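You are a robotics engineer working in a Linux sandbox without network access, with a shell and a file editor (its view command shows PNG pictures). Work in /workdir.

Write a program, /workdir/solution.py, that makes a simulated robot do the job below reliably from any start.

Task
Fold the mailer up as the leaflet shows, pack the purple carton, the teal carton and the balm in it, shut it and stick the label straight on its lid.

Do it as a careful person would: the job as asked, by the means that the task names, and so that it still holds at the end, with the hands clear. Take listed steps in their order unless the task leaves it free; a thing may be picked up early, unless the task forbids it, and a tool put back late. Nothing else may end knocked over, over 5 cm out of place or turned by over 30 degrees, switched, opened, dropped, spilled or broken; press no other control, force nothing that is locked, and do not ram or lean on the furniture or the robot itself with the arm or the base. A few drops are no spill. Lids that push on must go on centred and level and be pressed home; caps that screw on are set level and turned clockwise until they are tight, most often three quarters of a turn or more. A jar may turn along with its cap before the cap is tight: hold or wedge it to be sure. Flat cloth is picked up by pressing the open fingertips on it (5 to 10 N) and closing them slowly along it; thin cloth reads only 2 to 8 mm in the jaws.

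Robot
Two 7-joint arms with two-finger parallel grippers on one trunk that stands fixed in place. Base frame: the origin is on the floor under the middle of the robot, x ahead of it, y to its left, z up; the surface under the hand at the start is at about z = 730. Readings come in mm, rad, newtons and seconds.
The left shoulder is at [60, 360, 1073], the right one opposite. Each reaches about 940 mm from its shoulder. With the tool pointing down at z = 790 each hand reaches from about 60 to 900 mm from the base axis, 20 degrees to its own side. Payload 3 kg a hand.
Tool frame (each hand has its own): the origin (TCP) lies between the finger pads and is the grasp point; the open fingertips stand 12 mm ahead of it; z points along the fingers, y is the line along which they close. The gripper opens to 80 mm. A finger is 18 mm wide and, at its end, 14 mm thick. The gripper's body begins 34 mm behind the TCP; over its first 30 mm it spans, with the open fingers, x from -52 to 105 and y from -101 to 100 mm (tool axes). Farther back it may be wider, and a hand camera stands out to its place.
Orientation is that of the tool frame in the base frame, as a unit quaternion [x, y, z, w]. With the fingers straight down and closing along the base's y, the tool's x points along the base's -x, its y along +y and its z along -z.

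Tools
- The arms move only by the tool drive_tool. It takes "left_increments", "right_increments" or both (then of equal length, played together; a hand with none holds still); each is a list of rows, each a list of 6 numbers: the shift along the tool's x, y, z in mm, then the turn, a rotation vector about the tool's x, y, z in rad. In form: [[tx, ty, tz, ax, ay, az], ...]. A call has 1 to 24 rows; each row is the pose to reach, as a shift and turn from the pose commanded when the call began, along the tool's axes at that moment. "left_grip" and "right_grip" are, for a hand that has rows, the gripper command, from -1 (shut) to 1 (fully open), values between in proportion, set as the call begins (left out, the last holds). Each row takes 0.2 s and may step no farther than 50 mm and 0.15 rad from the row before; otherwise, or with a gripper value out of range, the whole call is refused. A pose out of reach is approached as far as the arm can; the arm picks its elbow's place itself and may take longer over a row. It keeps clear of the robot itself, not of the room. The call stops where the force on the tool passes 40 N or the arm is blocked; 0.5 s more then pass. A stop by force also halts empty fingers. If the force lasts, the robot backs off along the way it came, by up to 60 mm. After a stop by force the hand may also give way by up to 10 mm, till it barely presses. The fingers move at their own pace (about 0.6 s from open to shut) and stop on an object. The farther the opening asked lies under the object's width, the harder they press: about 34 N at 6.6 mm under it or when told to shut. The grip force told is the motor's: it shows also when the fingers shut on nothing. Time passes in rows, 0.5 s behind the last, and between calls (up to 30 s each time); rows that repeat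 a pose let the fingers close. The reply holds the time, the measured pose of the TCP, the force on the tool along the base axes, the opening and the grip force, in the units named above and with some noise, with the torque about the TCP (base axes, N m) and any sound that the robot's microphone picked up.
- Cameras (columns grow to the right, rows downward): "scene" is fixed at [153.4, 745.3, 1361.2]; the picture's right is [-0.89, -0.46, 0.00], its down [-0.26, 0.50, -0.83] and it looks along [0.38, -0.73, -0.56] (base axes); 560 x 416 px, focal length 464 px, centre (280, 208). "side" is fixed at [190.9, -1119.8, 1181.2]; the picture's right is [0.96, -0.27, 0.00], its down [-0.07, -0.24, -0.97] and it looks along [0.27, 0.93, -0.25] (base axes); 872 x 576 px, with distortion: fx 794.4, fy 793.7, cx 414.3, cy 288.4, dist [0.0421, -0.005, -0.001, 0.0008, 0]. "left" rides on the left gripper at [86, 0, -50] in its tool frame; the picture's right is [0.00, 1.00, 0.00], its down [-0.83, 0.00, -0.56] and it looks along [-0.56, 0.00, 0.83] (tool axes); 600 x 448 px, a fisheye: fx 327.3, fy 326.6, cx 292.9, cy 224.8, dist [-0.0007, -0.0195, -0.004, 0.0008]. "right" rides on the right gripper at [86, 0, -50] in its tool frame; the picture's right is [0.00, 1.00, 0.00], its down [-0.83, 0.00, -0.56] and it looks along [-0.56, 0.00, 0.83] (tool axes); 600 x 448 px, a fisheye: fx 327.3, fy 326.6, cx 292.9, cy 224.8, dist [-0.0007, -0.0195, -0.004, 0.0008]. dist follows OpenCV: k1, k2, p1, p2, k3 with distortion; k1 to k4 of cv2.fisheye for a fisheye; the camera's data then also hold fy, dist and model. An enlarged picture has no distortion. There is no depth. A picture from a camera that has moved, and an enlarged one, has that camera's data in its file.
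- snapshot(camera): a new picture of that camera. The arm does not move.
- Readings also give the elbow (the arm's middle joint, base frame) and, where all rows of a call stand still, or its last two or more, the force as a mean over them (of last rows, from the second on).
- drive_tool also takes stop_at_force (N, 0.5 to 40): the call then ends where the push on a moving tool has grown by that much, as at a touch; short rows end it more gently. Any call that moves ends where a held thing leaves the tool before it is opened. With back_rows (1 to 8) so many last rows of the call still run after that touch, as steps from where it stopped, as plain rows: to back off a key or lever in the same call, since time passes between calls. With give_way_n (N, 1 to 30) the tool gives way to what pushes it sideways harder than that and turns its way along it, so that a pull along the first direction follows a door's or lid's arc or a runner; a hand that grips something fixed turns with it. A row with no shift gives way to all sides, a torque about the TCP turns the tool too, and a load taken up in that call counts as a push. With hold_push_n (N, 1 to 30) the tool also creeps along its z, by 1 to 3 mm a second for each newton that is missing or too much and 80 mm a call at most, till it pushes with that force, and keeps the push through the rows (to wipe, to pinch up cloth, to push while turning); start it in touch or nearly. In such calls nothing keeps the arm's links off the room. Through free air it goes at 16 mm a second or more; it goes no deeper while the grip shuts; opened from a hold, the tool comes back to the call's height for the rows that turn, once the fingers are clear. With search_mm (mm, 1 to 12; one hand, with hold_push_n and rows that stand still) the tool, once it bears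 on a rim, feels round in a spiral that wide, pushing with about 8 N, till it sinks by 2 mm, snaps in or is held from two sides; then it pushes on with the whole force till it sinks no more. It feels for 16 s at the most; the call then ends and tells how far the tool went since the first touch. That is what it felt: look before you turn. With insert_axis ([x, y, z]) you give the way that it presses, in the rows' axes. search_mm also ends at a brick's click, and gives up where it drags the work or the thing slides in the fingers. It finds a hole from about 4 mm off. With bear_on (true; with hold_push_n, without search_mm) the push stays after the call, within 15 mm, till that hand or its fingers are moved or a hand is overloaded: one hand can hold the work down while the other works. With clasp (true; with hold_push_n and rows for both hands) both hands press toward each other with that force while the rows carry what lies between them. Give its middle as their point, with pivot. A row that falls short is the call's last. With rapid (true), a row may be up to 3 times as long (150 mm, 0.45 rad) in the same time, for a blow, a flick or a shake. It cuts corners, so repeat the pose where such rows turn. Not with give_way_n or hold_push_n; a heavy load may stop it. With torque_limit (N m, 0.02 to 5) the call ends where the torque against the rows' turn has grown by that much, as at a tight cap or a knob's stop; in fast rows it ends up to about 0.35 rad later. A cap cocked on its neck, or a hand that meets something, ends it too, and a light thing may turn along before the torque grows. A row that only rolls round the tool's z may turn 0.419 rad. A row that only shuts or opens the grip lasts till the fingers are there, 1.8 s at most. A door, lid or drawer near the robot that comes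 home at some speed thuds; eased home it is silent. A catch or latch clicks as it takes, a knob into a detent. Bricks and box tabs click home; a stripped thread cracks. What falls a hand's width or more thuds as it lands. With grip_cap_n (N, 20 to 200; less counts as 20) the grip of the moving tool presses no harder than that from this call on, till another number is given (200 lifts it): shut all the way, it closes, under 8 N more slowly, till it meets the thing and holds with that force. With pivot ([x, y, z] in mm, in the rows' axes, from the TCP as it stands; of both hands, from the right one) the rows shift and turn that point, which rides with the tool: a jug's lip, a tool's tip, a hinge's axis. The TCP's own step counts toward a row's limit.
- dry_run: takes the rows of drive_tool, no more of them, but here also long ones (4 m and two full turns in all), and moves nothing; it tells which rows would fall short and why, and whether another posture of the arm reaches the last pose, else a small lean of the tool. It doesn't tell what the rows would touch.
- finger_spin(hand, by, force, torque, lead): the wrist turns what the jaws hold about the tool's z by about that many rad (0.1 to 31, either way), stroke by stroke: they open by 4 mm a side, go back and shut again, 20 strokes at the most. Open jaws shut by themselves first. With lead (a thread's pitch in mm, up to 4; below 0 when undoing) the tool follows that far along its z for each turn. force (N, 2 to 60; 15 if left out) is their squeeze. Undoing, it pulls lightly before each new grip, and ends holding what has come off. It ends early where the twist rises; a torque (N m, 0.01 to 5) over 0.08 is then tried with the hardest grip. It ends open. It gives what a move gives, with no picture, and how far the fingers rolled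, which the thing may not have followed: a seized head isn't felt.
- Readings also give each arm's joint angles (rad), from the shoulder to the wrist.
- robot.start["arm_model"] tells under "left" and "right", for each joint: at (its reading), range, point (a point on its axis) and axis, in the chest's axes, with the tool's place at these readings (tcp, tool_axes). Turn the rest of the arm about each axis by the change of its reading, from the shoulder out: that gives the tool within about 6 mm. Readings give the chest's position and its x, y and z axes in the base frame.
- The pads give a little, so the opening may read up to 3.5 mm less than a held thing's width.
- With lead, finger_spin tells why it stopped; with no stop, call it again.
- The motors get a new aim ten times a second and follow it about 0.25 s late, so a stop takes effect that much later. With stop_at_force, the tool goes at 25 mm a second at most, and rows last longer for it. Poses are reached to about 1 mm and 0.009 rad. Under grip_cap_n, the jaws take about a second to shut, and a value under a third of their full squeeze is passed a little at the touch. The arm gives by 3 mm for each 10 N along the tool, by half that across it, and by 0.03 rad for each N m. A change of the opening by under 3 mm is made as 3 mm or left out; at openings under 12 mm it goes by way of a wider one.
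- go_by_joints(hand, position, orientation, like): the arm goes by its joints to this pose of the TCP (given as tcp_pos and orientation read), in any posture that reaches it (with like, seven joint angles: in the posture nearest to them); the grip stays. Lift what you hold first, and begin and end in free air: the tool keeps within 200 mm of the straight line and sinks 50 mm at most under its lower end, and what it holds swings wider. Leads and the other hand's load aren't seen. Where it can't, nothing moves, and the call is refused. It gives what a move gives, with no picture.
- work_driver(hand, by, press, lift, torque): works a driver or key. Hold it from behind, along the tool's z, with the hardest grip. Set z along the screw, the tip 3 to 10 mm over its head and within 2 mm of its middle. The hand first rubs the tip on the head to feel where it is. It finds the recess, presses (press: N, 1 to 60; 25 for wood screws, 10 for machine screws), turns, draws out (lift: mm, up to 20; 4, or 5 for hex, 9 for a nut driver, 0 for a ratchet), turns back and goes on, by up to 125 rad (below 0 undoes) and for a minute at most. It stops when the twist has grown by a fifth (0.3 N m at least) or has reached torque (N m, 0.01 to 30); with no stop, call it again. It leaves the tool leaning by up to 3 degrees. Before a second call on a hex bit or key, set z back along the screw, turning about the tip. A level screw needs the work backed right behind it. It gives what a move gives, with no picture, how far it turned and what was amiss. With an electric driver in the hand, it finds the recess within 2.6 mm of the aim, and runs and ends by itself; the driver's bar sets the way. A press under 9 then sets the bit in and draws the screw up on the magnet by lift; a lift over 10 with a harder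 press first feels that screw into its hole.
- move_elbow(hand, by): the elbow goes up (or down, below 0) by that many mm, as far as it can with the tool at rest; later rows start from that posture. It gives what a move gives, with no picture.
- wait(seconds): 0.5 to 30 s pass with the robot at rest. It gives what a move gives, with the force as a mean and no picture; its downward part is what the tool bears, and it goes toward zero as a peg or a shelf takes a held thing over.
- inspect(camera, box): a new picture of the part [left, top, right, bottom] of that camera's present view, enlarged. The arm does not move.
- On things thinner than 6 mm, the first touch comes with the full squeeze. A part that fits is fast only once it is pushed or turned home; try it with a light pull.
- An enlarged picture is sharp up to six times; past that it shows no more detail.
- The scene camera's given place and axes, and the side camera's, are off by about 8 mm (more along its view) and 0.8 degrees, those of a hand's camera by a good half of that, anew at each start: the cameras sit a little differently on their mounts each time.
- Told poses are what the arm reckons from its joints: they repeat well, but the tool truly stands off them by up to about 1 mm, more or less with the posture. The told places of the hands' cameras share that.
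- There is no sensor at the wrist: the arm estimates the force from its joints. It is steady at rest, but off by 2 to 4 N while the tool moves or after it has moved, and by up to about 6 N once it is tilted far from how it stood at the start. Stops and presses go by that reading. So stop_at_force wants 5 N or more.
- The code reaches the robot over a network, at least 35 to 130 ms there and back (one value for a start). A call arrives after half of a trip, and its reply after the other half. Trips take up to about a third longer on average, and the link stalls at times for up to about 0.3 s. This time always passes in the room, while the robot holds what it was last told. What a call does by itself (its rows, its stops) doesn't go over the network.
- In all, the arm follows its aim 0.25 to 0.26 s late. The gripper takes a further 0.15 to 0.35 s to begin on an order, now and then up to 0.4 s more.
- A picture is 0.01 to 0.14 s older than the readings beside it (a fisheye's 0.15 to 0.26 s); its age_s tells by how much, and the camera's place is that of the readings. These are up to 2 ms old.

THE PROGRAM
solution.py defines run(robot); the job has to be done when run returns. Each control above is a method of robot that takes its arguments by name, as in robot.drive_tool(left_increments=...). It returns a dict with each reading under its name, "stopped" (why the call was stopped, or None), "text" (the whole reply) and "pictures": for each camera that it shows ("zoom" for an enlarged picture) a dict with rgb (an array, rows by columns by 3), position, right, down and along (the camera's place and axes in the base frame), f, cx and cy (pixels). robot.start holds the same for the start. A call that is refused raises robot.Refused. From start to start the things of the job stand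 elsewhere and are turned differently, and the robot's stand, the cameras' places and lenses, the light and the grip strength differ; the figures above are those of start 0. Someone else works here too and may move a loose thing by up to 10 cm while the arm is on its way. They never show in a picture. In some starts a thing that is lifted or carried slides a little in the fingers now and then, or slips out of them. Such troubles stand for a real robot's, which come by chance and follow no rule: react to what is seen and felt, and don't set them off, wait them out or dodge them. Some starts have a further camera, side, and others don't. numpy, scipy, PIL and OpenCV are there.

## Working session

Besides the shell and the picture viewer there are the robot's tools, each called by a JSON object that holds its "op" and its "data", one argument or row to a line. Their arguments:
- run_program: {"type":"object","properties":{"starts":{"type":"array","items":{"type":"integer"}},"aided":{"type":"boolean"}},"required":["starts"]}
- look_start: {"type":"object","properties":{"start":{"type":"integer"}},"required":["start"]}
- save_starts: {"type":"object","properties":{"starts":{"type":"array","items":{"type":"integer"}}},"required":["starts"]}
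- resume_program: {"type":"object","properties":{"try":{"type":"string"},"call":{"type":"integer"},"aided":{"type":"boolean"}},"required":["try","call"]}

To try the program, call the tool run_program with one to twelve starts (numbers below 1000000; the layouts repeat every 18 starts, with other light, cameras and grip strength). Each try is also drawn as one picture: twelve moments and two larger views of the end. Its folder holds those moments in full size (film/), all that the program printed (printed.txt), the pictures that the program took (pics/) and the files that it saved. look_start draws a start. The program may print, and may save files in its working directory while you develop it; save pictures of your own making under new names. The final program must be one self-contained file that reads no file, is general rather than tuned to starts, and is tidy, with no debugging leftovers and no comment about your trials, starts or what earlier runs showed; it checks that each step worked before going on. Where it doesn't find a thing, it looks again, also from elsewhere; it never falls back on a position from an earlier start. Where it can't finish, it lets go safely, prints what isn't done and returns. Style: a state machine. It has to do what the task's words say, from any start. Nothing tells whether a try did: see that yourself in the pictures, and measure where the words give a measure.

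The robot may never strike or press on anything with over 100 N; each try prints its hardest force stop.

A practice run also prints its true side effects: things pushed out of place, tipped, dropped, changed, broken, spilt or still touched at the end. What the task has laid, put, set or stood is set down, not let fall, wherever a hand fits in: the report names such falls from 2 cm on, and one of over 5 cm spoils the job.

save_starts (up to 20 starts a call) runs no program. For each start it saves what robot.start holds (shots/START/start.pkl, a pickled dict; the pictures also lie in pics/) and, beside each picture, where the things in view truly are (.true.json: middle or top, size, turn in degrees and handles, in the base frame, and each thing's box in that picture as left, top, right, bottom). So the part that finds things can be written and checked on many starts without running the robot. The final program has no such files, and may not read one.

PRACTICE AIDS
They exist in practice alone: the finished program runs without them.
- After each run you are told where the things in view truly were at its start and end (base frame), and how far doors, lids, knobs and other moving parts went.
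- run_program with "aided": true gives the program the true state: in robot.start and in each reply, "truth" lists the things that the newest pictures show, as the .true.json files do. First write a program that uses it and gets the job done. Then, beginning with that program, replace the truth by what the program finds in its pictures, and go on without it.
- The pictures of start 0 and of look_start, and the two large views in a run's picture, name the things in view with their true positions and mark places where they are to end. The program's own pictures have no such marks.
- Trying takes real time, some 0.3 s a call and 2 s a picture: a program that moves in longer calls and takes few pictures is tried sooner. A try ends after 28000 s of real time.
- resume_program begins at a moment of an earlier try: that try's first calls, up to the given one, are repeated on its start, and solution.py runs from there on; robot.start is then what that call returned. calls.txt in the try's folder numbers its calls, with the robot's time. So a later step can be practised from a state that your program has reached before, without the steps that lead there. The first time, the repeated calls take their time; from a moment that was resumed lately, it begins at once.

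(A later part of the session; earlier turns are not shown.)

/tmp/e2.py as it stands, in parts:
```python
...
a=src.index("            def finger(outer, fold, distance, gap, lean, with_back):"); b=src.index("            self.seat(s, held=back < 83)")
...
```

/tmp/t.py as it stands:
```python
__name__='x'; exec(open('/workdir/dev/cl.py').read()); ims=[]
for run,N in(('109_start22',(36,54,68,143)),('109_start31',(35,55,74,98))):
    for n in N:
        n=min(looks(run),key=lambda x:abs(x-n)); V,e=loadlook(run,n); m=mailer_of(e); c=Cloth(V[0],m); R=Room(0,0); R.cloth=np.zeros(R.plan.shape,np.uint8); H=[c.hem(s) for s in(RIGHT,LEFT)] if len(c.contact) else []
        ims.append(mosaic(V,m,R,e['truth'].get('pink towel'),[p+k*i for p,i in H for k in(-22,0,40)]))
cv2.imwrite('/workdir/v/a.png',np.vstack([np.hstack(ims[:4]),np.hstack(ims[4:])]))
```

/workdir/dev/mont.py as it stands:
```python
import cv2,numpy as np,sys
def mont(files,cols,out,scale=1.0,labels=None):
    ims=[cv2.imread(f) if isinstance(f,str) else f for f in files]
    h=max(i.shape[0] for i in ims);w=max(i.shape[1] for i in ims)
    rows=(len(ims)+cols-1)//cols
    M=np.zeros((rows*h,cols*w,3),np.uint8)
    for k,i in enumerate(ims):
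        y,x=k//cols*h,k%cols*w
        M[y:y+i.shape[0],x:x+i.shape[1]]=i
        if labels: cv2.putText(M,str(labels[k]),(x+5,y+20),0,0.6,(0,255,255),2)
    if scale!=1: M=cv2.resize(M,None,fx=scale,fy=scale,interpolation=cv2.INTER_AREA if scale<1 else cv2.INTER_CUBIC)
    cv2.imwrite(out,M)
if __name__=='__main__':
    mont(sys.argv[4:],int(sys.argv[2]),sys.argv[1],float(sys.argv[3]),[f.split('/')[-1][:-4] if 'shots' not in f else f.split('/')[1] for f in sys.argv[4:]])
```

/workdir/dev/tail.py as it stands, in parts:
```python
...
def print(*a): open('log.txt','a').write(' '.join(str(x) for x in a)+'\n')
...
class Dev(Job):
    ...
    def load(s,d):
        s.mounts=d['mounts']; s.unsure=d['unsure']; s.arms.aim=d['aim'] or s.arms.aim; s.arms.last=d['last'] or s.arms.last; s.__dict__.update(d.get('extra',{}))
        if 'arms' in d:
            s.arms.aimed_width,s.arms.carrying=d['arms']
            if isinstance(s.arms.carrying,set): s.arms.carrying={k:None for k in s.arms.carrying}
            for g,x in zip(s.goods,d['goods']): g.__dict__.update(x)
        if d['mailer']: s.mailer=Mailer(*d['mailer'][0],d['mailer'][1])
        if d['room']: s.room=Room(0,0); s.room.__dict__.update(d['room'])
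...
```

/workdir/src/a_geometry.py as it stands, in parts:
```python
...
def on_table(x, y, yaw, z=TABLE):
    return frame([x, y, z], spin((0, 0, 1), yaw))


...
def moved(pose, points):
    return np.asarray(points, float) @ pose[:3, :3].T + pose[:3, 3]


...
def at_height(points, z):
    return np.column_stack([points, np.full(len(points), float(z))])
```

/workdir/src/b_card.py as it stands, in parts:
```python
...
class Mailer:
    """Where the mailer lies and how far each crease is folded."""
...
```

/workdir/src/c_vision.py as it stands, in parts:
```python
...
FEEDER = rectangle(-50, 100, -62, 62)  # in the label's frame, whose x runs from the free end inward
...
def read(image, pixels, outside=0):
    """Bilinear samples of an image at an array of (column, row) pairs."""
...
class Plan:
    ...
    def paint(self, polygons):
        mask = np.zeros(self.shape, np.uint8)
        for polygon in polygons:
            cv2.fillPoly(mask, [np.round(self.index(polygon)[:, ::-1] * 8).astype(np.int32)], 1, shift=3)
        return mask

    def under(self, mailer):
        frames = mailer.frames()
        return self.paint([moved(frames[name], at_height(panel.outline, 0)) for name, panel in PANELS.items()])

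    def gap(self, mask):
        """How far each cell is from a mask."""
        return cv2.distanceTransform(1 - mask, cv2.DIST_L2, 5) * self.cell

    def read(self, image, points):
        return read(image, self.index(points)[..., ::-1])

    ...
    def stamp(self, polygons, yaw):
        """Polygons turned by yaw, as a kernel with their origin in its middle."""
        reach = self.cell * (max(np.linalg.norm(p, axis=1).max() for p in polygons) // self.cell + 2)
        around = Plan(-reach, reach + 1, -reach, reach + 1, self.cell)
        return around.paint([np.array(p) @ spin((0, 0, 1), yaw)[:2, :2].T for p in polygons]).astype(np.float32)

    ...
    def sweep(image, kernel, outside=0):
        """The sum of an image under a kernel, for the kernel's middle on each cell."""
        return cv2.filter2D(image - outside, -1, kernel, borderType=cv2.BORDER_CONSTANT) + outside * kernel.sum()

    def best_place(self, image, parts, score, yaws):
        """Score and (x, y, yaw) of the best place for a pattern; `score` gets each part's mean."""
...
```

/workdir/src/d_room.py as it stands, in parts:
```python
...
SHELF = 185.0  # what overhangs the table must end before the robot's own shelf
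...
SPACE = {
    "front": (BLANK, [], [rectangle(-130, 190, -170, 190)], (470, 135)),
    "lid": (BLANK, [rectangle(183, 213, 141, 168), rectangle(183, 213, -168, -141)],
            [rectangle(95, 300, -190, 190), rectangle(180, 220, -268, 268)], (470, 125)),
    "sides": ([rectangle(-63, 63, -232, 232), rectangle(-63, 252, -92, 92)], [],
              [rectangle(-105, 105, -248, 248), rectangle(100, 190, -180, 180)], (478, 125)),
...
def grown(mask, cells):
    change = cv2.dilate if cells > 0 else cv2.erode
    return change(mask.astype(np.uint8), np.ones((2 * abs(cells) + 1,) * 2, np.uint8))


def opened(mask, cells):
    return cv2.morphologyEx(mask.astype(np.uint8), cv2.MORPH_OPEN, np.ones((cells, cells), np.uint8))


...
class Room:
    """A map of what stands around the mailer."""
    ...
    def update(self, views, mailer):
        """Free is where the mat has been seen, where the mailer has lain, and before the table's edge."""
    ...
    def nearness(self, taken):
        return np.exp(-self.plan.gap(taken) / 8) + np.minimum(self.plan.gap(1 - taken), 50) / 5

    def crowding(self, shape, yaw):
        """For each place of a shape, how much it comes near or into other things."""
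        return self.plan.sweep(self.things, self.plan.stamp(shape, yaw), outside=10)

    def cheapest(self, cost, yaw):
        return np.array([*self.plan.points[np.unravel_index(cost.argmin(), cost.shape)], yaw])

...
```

```bash
cd /workdir && cat -n src/g_job.py | sed -n 470,910p
```

```text
   470	            self.require(not standing_out(), "an ear still stands out")
   471	        return ("fold_ears", LEFT) if s == RIGHT else ("crease_side", RIGHT)
   472	
   473	    def twist_ear(self, s, end):
   474	        arms, box, wall, now = self.arms, self.mailer.pose, self.angle(WALL[end]), self.angle("ear", s, end)
   475	        yaw, lean, least = {(LEFT, BACK): (-90, 12, -15), (RIGHT, BACK): (90, 12, -15),
   476	                            (LEFT, FRONT): (90, 0, 14), (RIGHT, FRONT): (90, 0, -4)}[s, end]
   477	        start = max(now, least)
   478	
   479	        def ear(turn, wall_angle=87.0):
   480	            swing = about((0, 0, s * end), (end * HALF_DEPTH, s * EAR_HINGE, 0), turn)
   481	            return box @ wall_frame(end, wall_angle) @ swing @ put(
   482	                downward(yaw, 0, s * lean), TIP, [end * HALF_DEPTH, s * (EAR_HINGE + 34), 40])
   483	
   484	        arms.go(s, arms.over(s, up(ear(start, wall + 3), 75), TABLE + 150), 60)
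   485	        arms.go(s, ear(start, wall + 3), step=15)
   486	        self.pinch(s)
   487	        self.expect({("ear", s, end): 81}, sweep_of(("ear", s, end), -9, 90, 15))
   488	        arms.go(s, [ear(a) for a in np.linspace(start, 140, 9)], turn=0.13)
   489	        arms.wait(5)
   490	        arms.go(s, [ear(a) for a in np.linspace(140, 84, 4)])
   491	        arms.let_go(s, 24)
   492	
   493	    def crease_side(self, s):
   494	        """Rolls the box over a side's crease by its front wall, so that the side flap stays lifted."""
   495	        if self.angle("outer", s) < 22:
   496	            arms, box = self.arms, self.mailer.pose
   497	            pinch = front_pinch(LEFT, -s * 45, self.angle("front") + 1, z=17)
   498	
   499	            def rolled(a):
   500	                return box @ up(about((-s, 0, 0), (0, s * HALF_WIDTH, CARD / 2), a) @ pinch, -2 * min(1, a / 20))
   501	
   502	            self.stand_by(RIGHT)
   503	            if s == LEFT:
   504	                arms.swing(LEFT, self.lookout(LEFT), roll=-1.05)
   505	            self.hover({LEFT: up(rolled(0), 90)}, 40)
   506	            arms.go(LEFT, up(rolled(0), 12), step=20)
   507	            arms.go(LEFT, rolled(0), step=6)
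   508	            self.pinch(LEFT)
   509	            self.expect({("outer", s): 39}, sweep_of(("outer", s), 0, 60))
   510	            arms.go(LEFT, [rolled(a) for a in range(8, 81, 8)], step=14)
   511	            arms.wait(6)
   512	            arms.go(LEFT, [rolled(a) for a in range(72, -1, -8)], step=22)
   513	            arms.let_go(LEFT, rise=65)
   514	            self.observe()
   515	            self.require(self.angle("outer", s) >= 22, "a side flap stays flat")
   516	        return ("crease_side", LEFT) if s == RIGHT else ("make_room", "sides", "roll_side", RIGHT)
   517	
   518	    def roll_side(self, s):
   519	        """Stands a side wall up, rolls its inner half over the ears and presses its tabs home."""
   520	        if self.angle("outer", s) < 22:
   521	            return ("crease_side", s)
   522	        if not self.locked(s):
   523	            arms, box, helper = self.arms, self.mailer.pose, -s
   524	            back, slope = self.angle("back"), self.angle("back") + self.angle("lid")
   525	            start, rising, doubling = side_stages(self.angle("outer", s), self.doubled(s))
   526	
   527	            def follow(stage):
   528	                arms.go(s, [box @ side_finger(s, *p) for p in stage], stage[0][3], step=6)
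   529	
   530	            def wing(a):
   531	                pinch = put(downward(0, 22), TIP, [LID_HINGE + 54, helper * WING_HINGE, 22])
   532	                return box @ lid_frame(a, slope + a - back) @ pinch
   533	
   534	            hold, beside = box @ front_pinch(helper, helper * 66, 89, 8, 38), box @ side_finger(s, *start)
   535	            self.hover({helper: up(hold, 70), s: up(beside, 80)}, {helper: 44, s: start[3]}, grip_cap_n=200)
   536	            arms.move({helper: hold, s: beside}, step=15)
   537	            self.pinch(helper)
   538	            arms.go(helper, up(hold, -2))
   539	            squared = {"back": 88, "front": 88, ("ear", s, FRONT): 90, ("ear", s, BACK): 90}
   540	            self.expect(side_shapes(s)[-1] | squared, side_shapes(s))
   541	            for stage in rising:
   542	                follow(stage)
   543	            if back < 83:
   544	                arms.let_go(helper, rise=75)
   545	                arms.go(helper, up(wing(back), 70), 40)
   546	                arms.go(helper, wing(back), step=15)
   547	                self.pinch(helper)
   548	                arms.go(helper, wing(91), step=8)
   549	            for stage in doubling:
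   550	                if stage is doubling[-2] and back >= 83:
   551	                    self.step_aside(helper)
   552	                follow(stage)
   553	            self.seat(s, held=back < 83)
   554	            self.observe()
   555	            self.require(self.locked(s), "a side wall is not locked")
   556	        if s == RIGHT:
   557	            return ("roll_side", LEFT)
   558	        self.tick_off("folding")
   559	        return ("make_room", "shutting", "pick", 0)
   560	
   561	    def doubled(self, s):
   562	        return self.angle("top", s) + self.angle("inner", s)
   563	
   564	    def locked(self, s):
   565	        return self.angle("outer", s) > 82 and self.doubled(s) > 160
   566	
   567	    def step_aside(self, s, width=30):
   568	        self.arms.grip(s, width)
   569	        clear, axes = drawn_back(self.arms.aim[s], 42), self.mailer.pose[:3, :3]
   570	        self.arms.go(s, [frame(axes @ shift) @ clear for shift in ((0, 0, 0), (0, s * 60, 15), (0, s * 170, 110))])
   571	
   572	    def seat(self, s, held):
   573	        """Squeezes a rolled wall flat and pushes it down till its tabs click into their slots."""
   574	        arms, box = self.arms, self.mailer.pose
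   575	
   576	        def wall(z, rock=0):
   577	            return box @ put(downward(0, rock), TIP, [0, s * 94.7, z])
   578	
   579	        arms.go(s, [wall(z) for z in (24, 24, 25, 26)], 0)
   580	        for _ in range(5):
   581	            if arms.width(s) < 10.5:
   582	                break
   583	            arms.go(s, [wall(26, rock) for rock in (4, -4, 0)], turn=0.05)
   584	        arms.go(s, [wall(24)] * 2, grip_cap_n=20)
   585	        for _ in range(3):
   586	            rocking = [arms.aim[s] @ about((0, 1, 0), TIP, a) for a in (0, 0, 0, 0, 0, 0, 2, 4, 2, 0, -2, -4, -2, 0)]
   587	            arms.go(s, rocking, hold_push_n=26)
   588	            arms.aim[s] = up(arms.pose(s), -arms.force(s)[2] / STIFFNESS)
   589	            if "click" in arms.last["text"]:
   590	                break
   591	        arms.go(s, wall(18), step=5, grip_cap_n=200)
   592	        if held:
   593	            self.step_aside(-s)
   594	        arms.grip(s, 26)
   595	        arms.go(s, wall(100))
   596	
   597	    def approach(self, good):
   598	        """Looks for one of the goods and brings the hand over it; tells whether it is still there then."""
   599	        arms, plan, y = self.arms, Plan(self.room.edge, 950, -480, 350, 3), self.mailer.place[1] - 310
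   600	        lookouts = [(680, y, 0), (680, y, 120), (560, y, -50), (720, y, 60), (480, y, 30)]
   601	        lookouts.insert(0 if good.lifted else 3, (490, y + 100, 0))
   602	        for *place, yaw in lookouts:
   603	            arms.go(RIGHT, arms.over(RIGHT, frame([*place, TABLE + 290], downward(yaw))), 80)
   604	            if good.find(*self.pictures([RIGHT]), plan, self.mailer):
   605	                arms.go(RIGHT, arms.over(RIGHT, up(across(good), 100), TABLE + 170), 42, grip_cap_n=20)
   606	                if good.shows(*self.pictures([RIGHT]), 8):
   607	                    return True
   608	        return False
   609	
   610	    def grasp(self, good):
   611	        """The best grasp that the arm reaches, and how far the box is in its way."""
   612	        for grasp, overlap in grasps(good, self.mailer.pose, on_table(*self.room.label)):
   613	            if self.arms.reaches(RIGHT, self.arms.over(RIGHT, grasp, TABLE + 140)):
   614	                return grasp, overlap
   615	        raise Trouble(f"the {good.name} is out of reach")
   616	
   617	    def pick(self, number):
   618	        """Takes one of the goods by its sides."""
   619	        arms, good = self.arms, self.goods[number]
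   620	        self.stand_by(LEFT)
   621	        if not self.approach(good):
   622	            self.require(good.lifted, f"the {good.name} is not found")
   623	            return ("check_packed", number)
   624	        grasp, overlap = self.grasp(good)
   625	        if overlap:
   626	            self.slide_box(self.mailer.place + (0, overlap + 10, 0))
   627	            return ("pick", number)
   628	        good.offset = moved(inv(grasp) @ across(good), TIP)[0]
   629	        arms.go(RIGHT, arms.over(RIGHT, up(grasp, 35), TABLE + 140))
   630	        self.require(good.shows(*self.pictures([RIGHT]), 5), f"the {good.name} has been moved")
   631	        arms.go(RIGHT, grasp, step=10, stop_at_force=10)
   632	        arms.grip(RIGHT, 0)
   633	        self.require(abs(arms.width(RIGHT) - good.size[1]) < 8, f"the {good.name} is not in the fingers")
   634	        good.lifted, arms.carrying[RIGHT] = True, grasp
   635	        return ("lay_in", number)
   636	
   637	    def lay_in(self, number):
   638	        """Carries the held thing round the open lid and sets it down in its berth."""
   639	        arms, good = self.arms, self.goods[number]
   640	        if RIGHT in arms.carrying and arms.width(RIGHT) > 15:
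   641	            berth, beside = (self.mailer.pose @ put(downward(0), TIP, place)
   642	                             for place in ([3 + good.offset, good.berth, 23.5], [10, -165, 110]))
   643	            arms.go(RIGHT, arms.over(RIGHT, beside, TABLE + 122) + [up(berth, 87)], step=30)
   644	            self.confirm()
   645	            arms.go(RIGHT, up(berth, 30), step=25)
   646	            arms.go(RIGHT, berth, step=10, stop_at_force=12)
   647	        arms.carrying.clear()
   648	        arms.grip(RIGHT, good.size[1] + 5)
   649	        arms.go(RIGHT, up(arms.aim[RIGHT], 70))
   650	        return ("check_packed", number)
   651	
   652	    def packed(self, good):
   653	        """Where the goods show in the box, provided that this one does; a top that glares shows from a second side."""
   654	        arms = self.arms
   655	        for yaw, v in ((0, 0), (70, -40)):
   656	            arms.go(RIGHT, arms.over(RIGHT, self.mailer.pose @ put(downward(yaw), TIP, [10, v, 195])), 80)
   657	            view = self.pictures([RIGHT])[0]
   658	            patches = {other: other.patch_in(view, self.mailer) for other in self.goods if other.lifted}
   659	            if patches[good] is not None:
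   660	                return [patch for patch in patches.values() if patch is not None]
   661	        return []
   662	
   663	    def check_packed(self, number):
   664	        """Makes sure that one of the goods lies in the box, and that none is in the way of the lid's wings."""
   665	        good = self.goods[number]
   666	        self.stand_by(LEFT)
   667	        patches = self.packed(good)
   668	        if not patches:
   669	            return ("pick", number)
   670	        for patch in patches:
   671	            if np.abs(patch[:, 1]).max() > WING_LANE:
   672	                self.draw_inward(*patch.mean(0))
   673	                return ("check_packed", number)
   674	        self.tick_off(f"packing the {good.name}")
   675	        then = ("crease_tuck",) if good is self.goods[-1] else ("pick", number + 1)
   676	        return ("make_room", "shutting", *then)
   677	
   678	    def draw_inward(self, u, v):
   679	        """One hand holds the box; the other, astride a side wall, draws a thing away from it by its top."""
   680	        arms, box, s = self.arms, self.mailer.pose, LEFT if v > 0 else RIGHT
   681	        hold = box @ front_pinch(-s, -s * 66, 89, 8, 38)
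   682	        above = box @ put(downward(0), [0, -s * (40 + FINGER / 2), 12], [min(u, 20), s * min(abs(v), 78), 70])
   683	        self.withdraw()
   684	        self.hover({-s: up(hold, 70), s: up(above, 40)}, {-s: 44, s: 80}, grip_cap_n=200)
   685	        arms.move({-s: hold, s: above}, step=15)
   686	        self.pinch(-s)
   687	        arms.go(s, up(above, -55), step=2.3, stop_at_force=6)
   688	        pressed = up(arms.aim[s], -2)
   689	        arms.go(s, [pressed, frame(box[:3, :3] @ (0, -24 * s, 0)) @ pressed], step=4)
   690	        arms.go(s, up(arms.aim[s], 70))
   691	        arms.let_go(-s)
   692	        self.observe()
   693	
   694	    def opening(self):
   695	        return 180 - self.angle("back") - self.angle("lid")
   696	
   697	    def hold_box(self, other, width):
   698	        """The right hand pinches the right side wall while the left comes to a pose."""
   699	        arms, hold = self.arms, self.mailer.pose @ put(downward(0, -20), TIP, [-38, -94.7, 40])
   700	        self.hover({RIGHT: drawn_back(hold, 80), LEFT: other}, {RIGHT: 30, LEFT: width}, grip_cap_n=200)
   701	        arms.go(RIGHT, hold, step=15)
   702	        self.pinch(RIGHT)
   703	        arms.go(RIGHT, up(hold, -2))
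   704	
   705	    def crease_tuck(self):
   706	        """Lifts the lid by its tuck flap, pinches the flap and bends it over."""
   707	        self.observe()
   708	        if self.angle("tuck") > 50:
   709	            return ("shut_lid",)
   710	        arms, box, gap, v = self.arms, self.mailer.pose, 56, 40
   711	
   712	        def far(point, lean):
   713	            return box @ lid_finger(point, v, gap / 2, lean)
   714	
   715	        def ramp(opening, lean):
   716	            return far(on_tuck(opening, 0, 56) - 15 * lid_way(90 + lean), lean)
   717	
   718	        def pinch(opening, fold):
   719	            return box @ lid_finger(on_tuck(opening, fold, 35, 0), v, 0, opening - fold - 90)
   720	
   721	        self.hold_box(far((250, 170), 10), gap)
   722	        arms.go(LEFT, far((250, 100), 25))
   723	        self.expect({"tuck": 71, "lid": -73}, sweep_of("lid", -100, -40), sweep_of("tuck", 0, 90, 15))
   724	        lifting = [ramp(*p) for p in ((183, 28), (170, 30), (160, 34), (150, 38))]
   725	        arms.go(LEFT, [far((248, 45), 28), *lifting, pinch(131, 0)], step=12)
   726	        self.pinch(LEFT)
   727	        arms.go(LEFT, [pinch(*p) for p in ((138, 15), (146, 32), (154, 50), (162, 70))], step=12, turn=0.1)
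   728	        self.step_aside(RIGHT, 26)
   729	        arms.go(LEFT, [pinch(*p) for p in ((168, 90), (173, 108), (176, 126))], step=12, turn=0.1)
   730	        arms.wait(3)
   731	        arms.go(LEFT, [pinch(168, 100), pinch(160, 75)], step=12)
   732	        arms.grip(LEFT, 30)
   733	        arms.go(LEFT, drawn_back(arms.aim[LEFT], 50))
   734	        self.observe()
   735	        self.require(self.angle("tuck") > 50, "the tuck flap is not creased")
   736	        return ("shut_lid",)
   737	
   738	    def shut_lid(self):
   739	        """Brings the lid over by its tuck flap, steers the flap behind the front wall and presses the lid home."""
   740	        if self.opening() < 25:
   741	            return ("press_lid", "take_label")
   742	        arms, box = self.arms, self.mailer.pose
   743	
   744	        def behind(opening, fold, v=40.0):
   745	            return box @ lid_finger(on_tuck(opening, fold, 44), v, -20 - FINGER)
   746	
   747	        def hooked(opening, fold, v, gap=40):
   748	            return box @ lid_finger(on_tuck(opening, fold, 31), v, -gap / 2)
   749	
   750	        def astride(opening, fold, on_flap, on_top):
   751	            flap, top = on_tuck(opening, fold, on_flap), on_lid(opening, on_top)
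   752	            return box @ lid_finger((flap + top) / 2, 32, 0, -bearing(top - flap)), np.linalg.norm(top - flap)
   753	
   754	        def pressing(opening, gap):
   755	            return box @ lid_finger(on_lid(opening, 62), 32, gap / 2)
   756	
   757	        opening, fold = self.opening(), self.angle("tuck")
   758	        if opening > 104:
   759	            start = min(opening + 4, 170)
   760	            self.hold_box(up(behind(start, 55), 60), 40)
   761	            arms.go(LEFT, behind(start, 55), step=15)
   762	            path = ((168, 72), (165, 85), (160, 94), (153, 102), (145, 102), (130, 102), (115, 102), (103, 102))
   763	            pushing = [behind(*p) for p in path if p[0] < start]
   764	            arms.go(LEFT, pushing + [hooked(101, 102, 40), hooked(90, 102, 40)], step=10)
   765	            self.step_aside(RIGHT, 26)
   766	        else:
   767	            start = hooked(opening + 2, fold - 10, 36)
   768	            self.hover({LEFT: up(start, 50), RIGHT: self.lookout(RIGHT, side=280)}, {LEFT: 40})
   769	            arms.go(LEFT, start, step=10)
   770	        self.expect({"lid": 90, "back": 90, "tuck": 89}, sweep_of("lid", -90, 90), sweep_of("tuck", 60, 100))
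   771	        path = ((85, 101, 40), (78, 96, 37), (70, 90, 34), (62, 86, 32))
   772	        arms.go(LEFT, [hooked(*p) for p in path if p[0] < opening] or arms.aim[LEFT], step=10)
   773	        stop = box @ put(spin((1, 0, 0), 24) @ downward(180, 38), [-9, 0, 12], [64, -33, 40])
   774	        beside = [frame(box[:3, :3] @ shift) @ stop for shift in ((25, -190, 90), (25, -60, 35), (13, 0, 2))]
   775	        away = box @ frame([110, -270, 230], downward(130))
   776	        arms.swing(RIGHT, away)
   777	        arms.go(RIGHT, beside, 80)
   778	        arms.go(RIGHT, stop, step=5)
   779	        arms.go(LEFT, [hooked(min(60, opening), 96, 32, 44), hooked(min(55, opening), 104, 32, 44)], 44, step=10)
   780	        for shape in ((50, 110, 34, 38), (40, 116, 34, 48), (33, 118, 34, 55), (26, 118, 32, 60), (19, 114, 29, 62)):
   781	            pose, gap = astride(*shape)
   782	            arms.go(LEFT, pose, gap, step=5)
   783	        arms.go(LEFT, pressing(17, gap + 14), gap + 14, step=5)
   784	        arms.go(LEFT, [pressing(a, 80) for a in (17, 16, 14, 10, 5, 0, -2, -4)], 80, step=4)
   785	        arms.wait(3)
   786	        arms.go(LEFT, pressing(3, 80), step=2)
   787	        arms.go(LEFT, up(arms.aim[LEFT], 120))
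   788	        arms.go(RIGHT, beside[::-1] + [away])
   789	        self.observe()
   790	        self.require(self.opening() < AJAR, "the lid does not stay shut")
   791	        return ("take_label",)
   792	
   793	    def press_lid(self, *then):
   794	        """Presses a lid home that stands ajar."""
   795	        if self.opening() >= AJAR:
   796	            arms, box = self.arms, self.mailer.pose
   797	            path = [box @ lid_finger(on_lid(a, 25), 40, 0) for a in (self.opening() + 10, 0, -3)]
   798	            self.hover({LEFT: up(path[0], 40)}, 0)
   799	            arms.go(LEFT, path[0], step=10)
   800	            arms.go(LEFT, path[1:], step=2, stop_at_force=22)
   801	            arms.wait(3)
   802	            arms.go(LEFT, path[0], step=4)
   803	            self.expect({"lid": 90, "back": 90}, sweep_of("lid", 40, 90))
   804	            self.observe()
   805	            self.require(self.opening() < AJAR, "the lid does not stay shut")
   806	        return then
   807	
   808	    def see_label(self):
   809	        """Finds the label from close above; where it is not there, it is sought from higher up."""
   810	        arms, close = self.arms, True
   811	        for _ in range(4):
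   812	            x, y, yaw = self.room.label
   813	            lookout = put(downward(yaw - 90), TIP, [x + 30, y + 30, TABLE + 210])
   814	            arms.go(LEFT, arms.over(LEFT, lookout if close else frame([60, 60, 110]) @ lookout), 40)
   815	            found = find_label(self.pictures([LEFT]), Plan(x - 200, x + 200, y - 200, y + 200, 3))
   816	            if found is not None:
   817	                self.room.label = found
   818	                if close and math.dist(found[:2], (x, y)) < 25:
   819	                    return on_table(*found, TABLE + LABEL_HEIGHT)
   820	            close = found is not None
   821	        raise Trouble("the label is not found")
   822	
   823	    def take_label(self):
   824	        """Pinches the label's free end and peels it off the feeder."""
   825	        arms = self.arms
   826	        self.tick_off("shutting")
   827	        self.stand_by(RIGHT)
   828	        arms.swing(RIGHT, frame([-80, -240, 0]) @ self.aside(RIGHT), roll=1.2)  # its shoulder gives the left wrist room
   829	        label = self.see_label()
   830	        for self.slant in (0, 8, 14, 17, 20):
   831	            grasp = label @ label_pinch([-31, 0, 0], self.slant)
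   832	            if arms.reaches(LEFT, [frame([-4, -4, z]) @ grasp for z in (70, 0)]):
   833	                break
   834	        arms.go(LEFT, [up(grasp, 70), up(grasp, 35)], 62)
   835	        arms.go(LEFT, grasp, step=10)
   836	        arms.grip(LEFT, 0, grip_cap_n=20)
   837	        arms.go(LEFT, up(grasp, 70), step=5)
   838	        carried = self.mailer.pose @ label_pinch([*LABEL_BERTH, 200], self.slant)
   839	        arms.go(LEFT, [frame([40, 40, 125]) @ grasp, carried])
   840	        arms.swing(RIGHT, self.aside(RIGHT))
   841	        arms.go(RIGHT, arms.over(RIGHT, self.mailer.pose @ BESIDE_LID))
   842	        _, contrast = fit_rectangle(self.pictures([RIGHT]), self.room.label, LABEL, label[2, 3], overhang=FREE_END)
   843	        self.require(contrast < ON_FEEDER, "the label is still on the feeder")
   844	        arms.carrying[LEFT] = grasp
   845	        return ("lay_label",)
   846	
   847	    def lay_label(self):
   848	        """Lays the label on the lid from its far end on, pins it and draws the fingers out from under it."""
   849	        arms, box, (u, v) = self.arms, self.mailer.pose, LABEL_BERTH
   850	        if LEFT not in arms.carrying:
   851	            return ("press_label",)
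   852	
   853	        def laying(back, height):
   854	            return box @ label_pinch([u + 45 - back, v + 1, LID_TOP - 0.5 + height + 6.5 * sin(self.slant)], self.slant)
   855	
   856	        pin, away = box @ touching(downward(180, 38, -15), [u + 23, v, LID_TOP]), box @ BESIDE_LID
   857	        beside = [frame(box[:3, :3] @ shift) @ pin for shift in ((60, -120, 90), (20, -20, 30))]
   858	        arms.go(RIGHT, arms.over(RIGHT, away))
   859	        self.confirm()
   860	        if arms.forearm(LEFT) > -1:  # the wrist bends far enough to one side only
   861	            arms.swing(LEFT, laying(49, 160), roll=0, forearm=-2)
   862	        arms.go(LEFT, [laying(49, 120), laying(49, 70)])
   863	        arms.go(LEFT, [laying(*p) for p in ((49, 58), (53, 53), (61, 44), (67, 33), (71, 22), (73, 12))], step=5)
   864	        arms.go(RIGHT, beside + [up(pin, 8)], 0)
   865	        arms.go(RIGHT, up(pin, -4), step=3)
   866	        arms.carrying.clear()
   867	        arms.go(LEFT, [laying(73, 12), laying(70, 15), laying(67.5, 17.5)], 16)
   868	        arms.go(LEFT, laying(100, 17.5), step=3)
   869	        arms.go(LEFT, [laying(115, 50), laying(100, 150)], step=20)
   870	        arms.go(RIGHT, [up(pin, 12)] + beside[::-1] + [away])
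   871	        self.observe()
   872	        return ("press_label",)
   873	
   874	    def stuck_label(self):
   875	        """(x, y, yaw) of the label on the lid, or else of its berth, and whether it shows there."""
   876	        guess = [*moved(self.mailer.pose, [*LABEL_BERTH, 0])[:2], self.mailer.place[2]]
   877	        place, contrast = fit_rectangle(self.views, guess, LABEL, TABLE + LID_TOP, 20, np.arange(-20, 20.5))
   878	        return (place, True) if contrast > ON_LID else (guess, False)
   879	
   880	    def press_label(self):
   881	        """Presses the label down all along its length."""
   882	        arms, label = self.arms, on_table(*self.stuck_label()[0])
   883	        spots = [label @ put(downward(180), TIP, [along, 0, LID_TOP - 0.5]) for along in (36, 18, 0, -18, -37)]
   884	        arms.go(RIGHT, arms.over(RIGHT, up(spots[0], 40)), 18)
   885	        for spot in spots:
   886	            arms.go(RIGHT, [up(spot, 20), up(spot, 8)], step=20)
   887	            arms.go(RIGHT, [up(spot, -4)] * 2, step=4)
   888	            arms.go(RIGHT, up(spot, 20))
   889	        return ("check",)
   890	
   891	    def check(self):
   892	        """A last look at the lid and the label."""
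   893	        self.observe()
   894	        if self.opening() >= AJAR:
   895	            return ("press_lid", "check")
   896	        place, shows = self.stuck_label()
   897	        if not shows:
   898	            return ("take_label",)
   899	        self.require(abs(wrap(place[2] - self.mailer.place[2])) < 5, "the label is askew")
   900	        return None
   901	
   902	
   903	def run(robot):
   904	    Job(robot).run(("survey",))
```

```bash
cd /workdir && cat > dev/stations.py <<'EOF'
exec(open('/workdir/dev/t.py').read())
import re as _re
def chart(R,close,cloth_shrink=4):
    plan,x=R.plan,R.plan.points[...,0]
    taken = opened(~R.mat & ~R.lain & (x > R.edge + 25), 4)
    if close: taken=grown(grown(taken*(1-grown(R.cloth,3)),close),-close)|taken
    feeder = plan.paint([moved(on_table(*R.label), at_height(FEEDER, 0))])
    R.things = R.nearness(taken | R.cloth | feeder | (x < SHELF))
    R.tall_things = R.nearness(feeder | grown(R.cloth, -cloth_shrink))
    return taken
def states(name):
    for lg in sorted(glob.glob('/workdir/runs/1[0-9][0-9]_start*/log.txt')):
        run=lg.split('/')[-2]
        m=_re.search(r'\[(\d+) \d+s/\d+\] '+name,open(lg).read())
        if not m: continue
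        f=f'/workdir/runs/{run}/state_{m[1]}.pkl'
        if not os.path.exists(f): continue
        try: d=pickle.load(open(f,'rb'))
        except Exception: continue
        if 'lain' not in d['room']: continue
        R=Room(0,0); R.__dict__.update(d['room']); yield run,int(m[1]),R
def tipgap(R,taken,pl):
    g=R.plan.gap(taken*(1-grown(R.cloth,3))); gc=R.plan.gap(R.cloth)
    o=[]
    for G in (g,gc):
        o.append(min(G[R.plan.paint([moved(on_table(*pl),at_height(np.array(t),0))])>0].min() for t in SPACE['lid'][1]))
        o.append(G[R.plan.under(Mailer(*pl))>0].min())
    return np.minimum(o,999).astype(int)
if __name__=='__main__':
    rows=[]
    for run,n,R in states('make_room lid'):
        chart(R,0); a=[R.best_place(p) for p in SPACE]; taken=chart(R,7); b=[R.best_place(p) for p in SPACE]
        rows.append((int(run.split('start')[1])%18,run,n,a[1][:2],tipgap(R,taken,a[1]),b[1][:2],tipgap(R,taken,b[1]),[int(np.abs(p-q).max()) for p,q in zip(a,b)]))
    for r in sorted(rows,key=lambda r:r[:2]): print(*r)
EOF
python dev/stations.py
```

```text
0 122_start216 50 [470. 145.] [86 35 86 42] [470. 145.] [86 35 86 42] [0, 0, 0, 0]
0 127_start252 50 [470. 145.] [85 25 90 42] [470. 145.] [85 25 90 42] [0, 0, 0, 0]
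1 119_start163 68 [455.  65.] [105  20  91  21] [455.  65.] [105  20  91  21] [0, 0, 0, 0]
1 122_start217 75 [455.  50.] [95 20 94 20] [455.  50.] [95 20 94 20] [0, 0, 0, 0]
1 125_start217 75 [455.  45.] [90 20 99 25] [455.  45.] [90 20 99 25] [0, 0, 0, 0]
1 142_start109 75 [455.  45.] [89 20 98 25] [455.  45.] [89 20 98 25] [0, 0, 0, 0]
2 119_start164 47 [470. 145.] [65 30 87 42] [470. 145.] [65 30 87 42] [0, 0, 0, 0]
2 122_start218 47 [470. 145.] [65 30 86 42] [470. 145.] [65 30 86 42] [0, 0, 0, 0]
2 127_start254 47 [470. 145.] [65 35 87 43] [470. 145.] [65 35 87 43] [0, 0, 0, 0]
2 142_start1028 47 [470. 145.] [65 30 88 43] [470. 145.] [65 30 88 43] [0, 0, 0, 0]
3 120_start165 114 [470.  55.] [50 80 90 95] [470.  55.] [50 80 90 95] [0, 0, 0, 0]
3 125_start237 114 [470.  55.] [50 80 90 98] [470.  55.] [50 80 90 98] [0, 0, 0, 0]
3 127_start255 118 [470.  50.] [45 75 85 89] [470.  50.] [45 75 85 89] [0, 0, 0, 0]
4 109_start22 161 [460. 200.] [ 20  14 145  55] [460. 200.] [ 20  14 145  55] [0, 0, 0, 0]
4 112_start22 139 [460. 200.] [ 20  10 175  85] [460. 200.] [ 20  10 175  85] [0, 0, 0, 0]
4 119_start166 195 [460. 200.] [ 20  14 124  50] [460. 200.] [ 20  14 124  50] [0, 0, 0, 0]
4 122_start220 305 [460. 195.] [15 10 92 21] [460. 195.] [15 10 92 21] [0, 0, 0, 0]
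4 127_start256 202 [460. 200.] [20 15 97 45] [460. 200.] [20 15 97 45] [0, 0, 0, 0]
5 120_start167 73 [455.  95.] [ 57  20 101  25] [455.  95.] [ 57  20 101  25] [0, 0, 0, 0]
5 122_start221 72 [455.  95.] [ 57  20 101  25] [455.  95.] [ 57  20 101  25] [0, 0, 0, 0]
5 127_start257 73 [455.  95.] [ 57  20 102  25] [455.  95.] [ 57  20 102  25] [0, 0, 0, 0]
6 120_start168 48 [430. 140.] [ 30  10 106  30] [430. 140.] [ 30  10 106  30] [0, 0, 0, 0]
6 125_start240 48 [435. 140.] [ 30  10 106  30] [435. 140.] [ 30  10 106  30] [0, 0, 0, 0]
6 142_start1050 48 [430. 140.] [ 30  10 107  30] [430. 140.] [ 30  10 107  30] [0, 0, 0, 0]
7 119_start169 48 [465. 165.] [20 40 81  7] [465. 165.] [20 40 81  7] [0, 0, 0, 0]
7 122_start223 48 [465. 165.] [20 39 80  5] [465. 165.] [20 39 80  5] [0, 0, 0, 0]
7 127_start259 48 [465. 165.] [20 40 80 10] [465. 165.] [20 40 80 10] [0, 0, 0, 0]
7 142_start1069 50 [465. 165.] [20 40 79  5] [465. 165.] [20 40 79  5] [0, 0, 0, 0]
8 112_start26 48 [450. 150.] [80 15 90 28] [450. 150.] [80 15 90 28] [0, 0, 0, 0]
8 122_start224 48 [450. 150.] [80 10 87 25] [450. 150.] [80 10 87 25] [0, 0, 0, 0]
8 127_start260 48 [450. 150.] [79 10 89 24] [450. 150.] [79 10 89 24] [0, 0, 0, 0]
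9 120_start171 83 [465. 190.] [ 21  17 101  25] [465. 190.] [ 21  17 101  25] [0, 0, 0, 0]
9 125_start243 84 [465. 190.] [ 21  15 102  25] [465. 190.] [ 21  15 102  25] [0, 0, 0, 0]
10 109_start28 66 [475. 240.] [ 20  36 102  47] [470. 240.] [ 20  39 101  48] [0, 5, 0, 0]
10 120_start172 74 [475. 235.] [15 31 97 30] [475. 235.] [15 31 97 30] [0, 0, 0, 0]
10 125_start10 75 [475. 240.] [15 35 95 25] [475. 240.] [15 35 95 25] [0, 0, 0, 0]
10 125_start244 71 [475. 235.] [ 15  32 100  30] [475. 235.] [ 15  32 100  30] [0, 0, 0, 0]
11 109_start29 134 [450. 130.] [ 65  20 123  65] [450. 130.] [ 65  20 123  65] [0, 0, 0, 0]
11 112_start29 128 [450. 135.] [ 70  20 118  61] [450. 130.] [ 65  20 123  65] [0, 5, 0, 0]
11 119_start173 238 [450. 130.] [ 65  20 159  90] [450. 130.] [ 65  20 159  90] [0, 0, 0, 0]
11 120_start191 308 [450. 135.] [ 70  20 136  74] [450. 135.] [ 70  20 136  74] [0, 0, 0, 0]
11 127_start263 223 [450. 135.] [ 71  20 151  60] [450. 135.] [ 71  20 151  60] [0, 0, 0, 0]
11 142_start1073 274 [450. 130.] [ 65  20 150  85] [450. 130.] [ 65  20 150  85] [0, 0, 0, 0]
12 122_start228 46 [470. 170.] [ 48  35 111  61] [470. 170.] [ 48  35 111  61] [0, 0, 0, 0]
12 127_start264 47 [470. 170.] [ 48  35 111  63] [470. 170.] [ 48  35 111  63] [0, 0, 0, 0]
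12 142_start1074 47 [470. 170.] [ 48  35 111  60] [470. 170.] [ 48  35 111  60] [0, 0, 0, 0]
13 109_start31 142 [460. 205.] [15 37 86 26] [460. 205.] [15 37 86 26] [0, 0, 0, 0]
13 112_start31 126 [455. 200.] [14 36 90 32] [460. 205.] [14 37 86 26] [0, 5, 0, 0]
13 119_start175 224 [465. 215.] [20 31 80 24] [465. 215.] [20 31 80 24] [0, 0, 0, 0]
13 120_start175 204 [460. 205.] [ 14  39 115  70] [460. 210.] [ 17  37 110  65] [0, 5, 0, 0]
13 120_start193 211 [480. 210.] [10 17 24 24] [480. 210.] [10 17 24 24] [0, 0, 0, 0]
13 125_start247 213 [465. 215.] [20 30 82 37] [465. 215.] [20 30 82 37] [0, 0, 0, 0]
13 127_start265 206 [465. 215.] [ 20  31 110  60] [465. 215.] [ 20  31 110  60] [0, 0, 0, 0]
13 142_start1021 216 [465. 215.] [ 20  31 105  59] [465. 215.] [ 20  31 105  59] [0, 0, 0, 0]
13 142_start1075 200 [455. 155.] [ 0  5 39 25] [460. 175.] [ 5 14 26 14] [0, 20, 0, 0]
13 142_start283 118 [460. 205.] [14 37 70 17] [460. 205.] [14 37 70 17] [0, 0, 0, 0]
14 119_start176 79 [465. 230.] [ 61  20 140  55] [465. 230.] [ 61  20 140  55] [0, 0, 0, 0]
14 122_start230 83 [465. 230.] [ 58  15 114  40] [465. 230.] [ 58  15 114  40] [0, 0, 0, 0]
14 127_start266 83 [460. 235.] [ 64  17 119  35] [460. 235.] [ 64  17 119  35] [0, 0, 0, 0]
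15 122_start231 50 [470.  90.] [59 60 93 48] [470.  90.] [59 60 93 48] [0, 0, 0, 0]
16 122_start232 47 [470.  80.] [ 90  46 100  81] [470.  80.] [ 90  46 100  81] [0, 0, 0, 0]
16 125_start232 47 [470.  80.] [ 90  48 100  81] [470.  80.] [ 90  48 100  81] [0, 0, 0, 0]
16 142_start1078 47 [470.  85.] [ 91  47 100  77] [470.  85.] [ 91  47 100  77] [0, 0, 0, 0]
16 142_start142 47 [470.  80.] [ 86  43 100  81] [470.  80.] [ 86  43 100  81] [0, 0, 0, 0]
17 119_start179 51 [470. 185.] [ 30  35 103  25] [470. 185.] [ 30  35 103  25] [0, 0, 0, 0]
17 122_start233 75 [470. 185.] [ 25  35 100  25] [470. 185.] [ 25  35 100  25] [0, 0, 0, 0]
17 127_start269 51 [470. 185.] [ 30  35 103  30] [470. 185.] [ 30  35 103  30] [0, 0, 0, 0]
17 142_start1007 51 [470. 185.] [ 30  35 101  25] [470. 185.] [ 30  35 101  25] [0, 0, 0, 0]
```

```bash
cd /workdir && cat > dev/stations2.py <<'EOF'
__name__='x'; exec(open('/workdir/dev/stations.py').read())
def best(self,part,w):
        table, tips, hands, wish = SPACE[part]
        x, y = np.moveaxis(self.plan.points, 2, 0)
        cost = self.crowding(table, 0) + self.plan.sweep(self.tall_things, self.plan.stamp(hands, 0))
        cost += w * sum(self.crowding([tip], 0) for tip in tips)
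        cost += ((x - wish[0]) / 8) ** 2 + ((y - wish[1]) / 22) ** 2
        return self.cheapest(cost, 0.0)
rows=[]
for run,n,R in states('make_room lid'):
    o=[];P=[]
    for close,shr,w in ((0,4,4),(7,4,12),(7,6,8),(7,6,12)):
        chart(R,close,shr); p=best(R,'lid',w); P.append([best(R,q,w) for q in SPACE]); taken=chart(R,7); o+=['|',p[:2].astype(int),tipgap(R,taken,p)]
    if np.abs(np.array(P)-P[0]).max()>5 or '1075' in run: rows.append((int(run.split('start')[1])%18,run,*o,np.abs(np.array(P[3])-P[0]).max(1).astype(int)))
for r in sorted(rows,key=lambda r:r[:2]): print(*r)
EOF
python dev/stations2.py
```

```text
3 120_start165 | [470  55] [50 80 90 95] | [470  55] [50 80 90 95] | [470  65] [60 90 80 87] | [470  65] [60 90 80 87] [ 5 10  5  0]
3 125_start237 | [470  55] [50 80 90 98] | [470  55] [50 80 90 98] | [470  70] [65 95 75 86] | [470  70] [65 95 75 86] [ 5 15  5  0]
3 127_start255 | [470  50] [45 75 85 89] | [470  50] [45 75 85 89] | [470  60] [55 85 75 81] | [470  60] [55 85 75 81] [ 5 10  5  0]
4 112_start22 | [460 200] [ 20  10 175  85] | [455 210] [ 30  15 164  75] | [460 205] [ 25  10 171  80] | [455 210] [ 30  15 164  75] [ 0 10  0  0]
4 119_start166 | [460 200] [ 20  14 124  50] | [455 210] [ 30  15 113  40] | [460 205] [ 25  10 119  45] | [455 210] [ 30  15 113  40] [ 0 10  0  0]
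4 122_start220 | [460 195] [15 10 92 21] | [455 205] [25 15 81 15] | [455 205] [25 15 81 15] | [455 205] [25 15 81 15] [ 0 10  5  0]
7 122_start223 | [465 165] [20 39 80  5] | [460 165] [20 43 79  5] | [460 165] [20 43 79  5] | [455 170] [25 47 72  5] [ 0 10  5  0]
7 142_start1069 | [465 165] [20 40 79  5] | [465 165] [20 40 79  5] | [455 170] [25 50 70  5] | [455 170] [25 50 70  5] [ 0 10  5  0]
10 109_start28 | [475 240] [ 20  36 102  47] | [475 245] [25 37 97 42] | [470 245] [25 42 96 43] | [470 250] [30 43 91 39] [ 0 10  0  0]
10 120_start172 | [475 235] [15 31 97 30] | [475 245] [25 36 87 20] | [475 240] [20 35 92 25] | [475 245] [25 36 87 20] [ 0 10  0  0]
10 125_start10 | [475 240] [15 35 95 25] | [480 245] [20 35 91 20] | [475 245] [20 40 90 20] | [475 250] [25 40 85 15] [ 0 10  0  0]
10 125_start244 | [475 235] [ 15  32 100  30] | [475 245] [25 40 90 20] | [475 240] [20 37 95 25] | [475 245] [25 40 90 20] [ 0 10  0  0]
13 109_start31 | [460 205] [15 37 86 26] | [460 210] [20 36 81 21] | [460 210] [20 36 81 21] | [460 215] [24 35 76 17] [ 0 10  0  0]
13 112_start31 | [455 200] [14 36 90 32] | [455 210] [21 41 80 24] | [460 210] [17 36 81 21] | [460 215] [21 35 76 17] [ 0 15  0  0]
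13 120_start175 | [460 205] [ 14  39 115  70] | [465 220] [ 25  30 100  54] | [460 215] [ 21  36 105  61] | [465 220] [ 25  30 100  54] [ 0 15  0  0]
13 120_start193 | [480 210] [10 17 24 24] | [485 220] [20 10 21 14] | [485 220] [20 10 21 14] | [485 220] [20 10 21 14] [ 0 10  5  0]
13 142_start1021 | [465 215] [ 20  31 105  59] | [465 220] [ 25  30 100  54] | [465 220] [ 25  30 100  54] | [465 225] [30 28 95 50] [ 0 10  0  0]
13 142_start1075 | [455 155] [ 0  5 39 25] | [460 180] [ 5 17 21 10] | [455 185] [10 24 15  5] | [455 185] [10 24 15  5] [ 5 30  5  0]
15 122_start231 | [470  90] [59 60 93 48] | [470  90] [59 60 93 48] | [470 100] [69 70 83 39] | [470 100] [69 70 83 39] [ 0 10  5  0]
16 122_start232 | [470  80] [ 90  46 100  81] | [470  80] [ 90  46 100  81] | [470  90] [96 54 90 73] | [470  90] [96 54 90 73] [ 0 10  5  0]
16 125_start232 | [470  80] [ 90  48 100  81] | [470  80] [ 90  48 100  81] | [470  90] [96 58 90 73] | [470  90] [96 58 90 73] [ 0 10  5  0]
16 142_start1078 | [470  85] [ 91  47 100  77] | [470  85] [ 91  47 100  77] | [470  95] [97 57 90 69] | [470  95] [97 57 90 69] [ 0 10  5  0]
16 142_start142 | [470  80] [ 86  43 100  81] | [470  80] [ 86  43 100  81] | [470  90] [92 53 90 73] | [470  90] [92 53 90 73] [ 5 10  5  0]
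```

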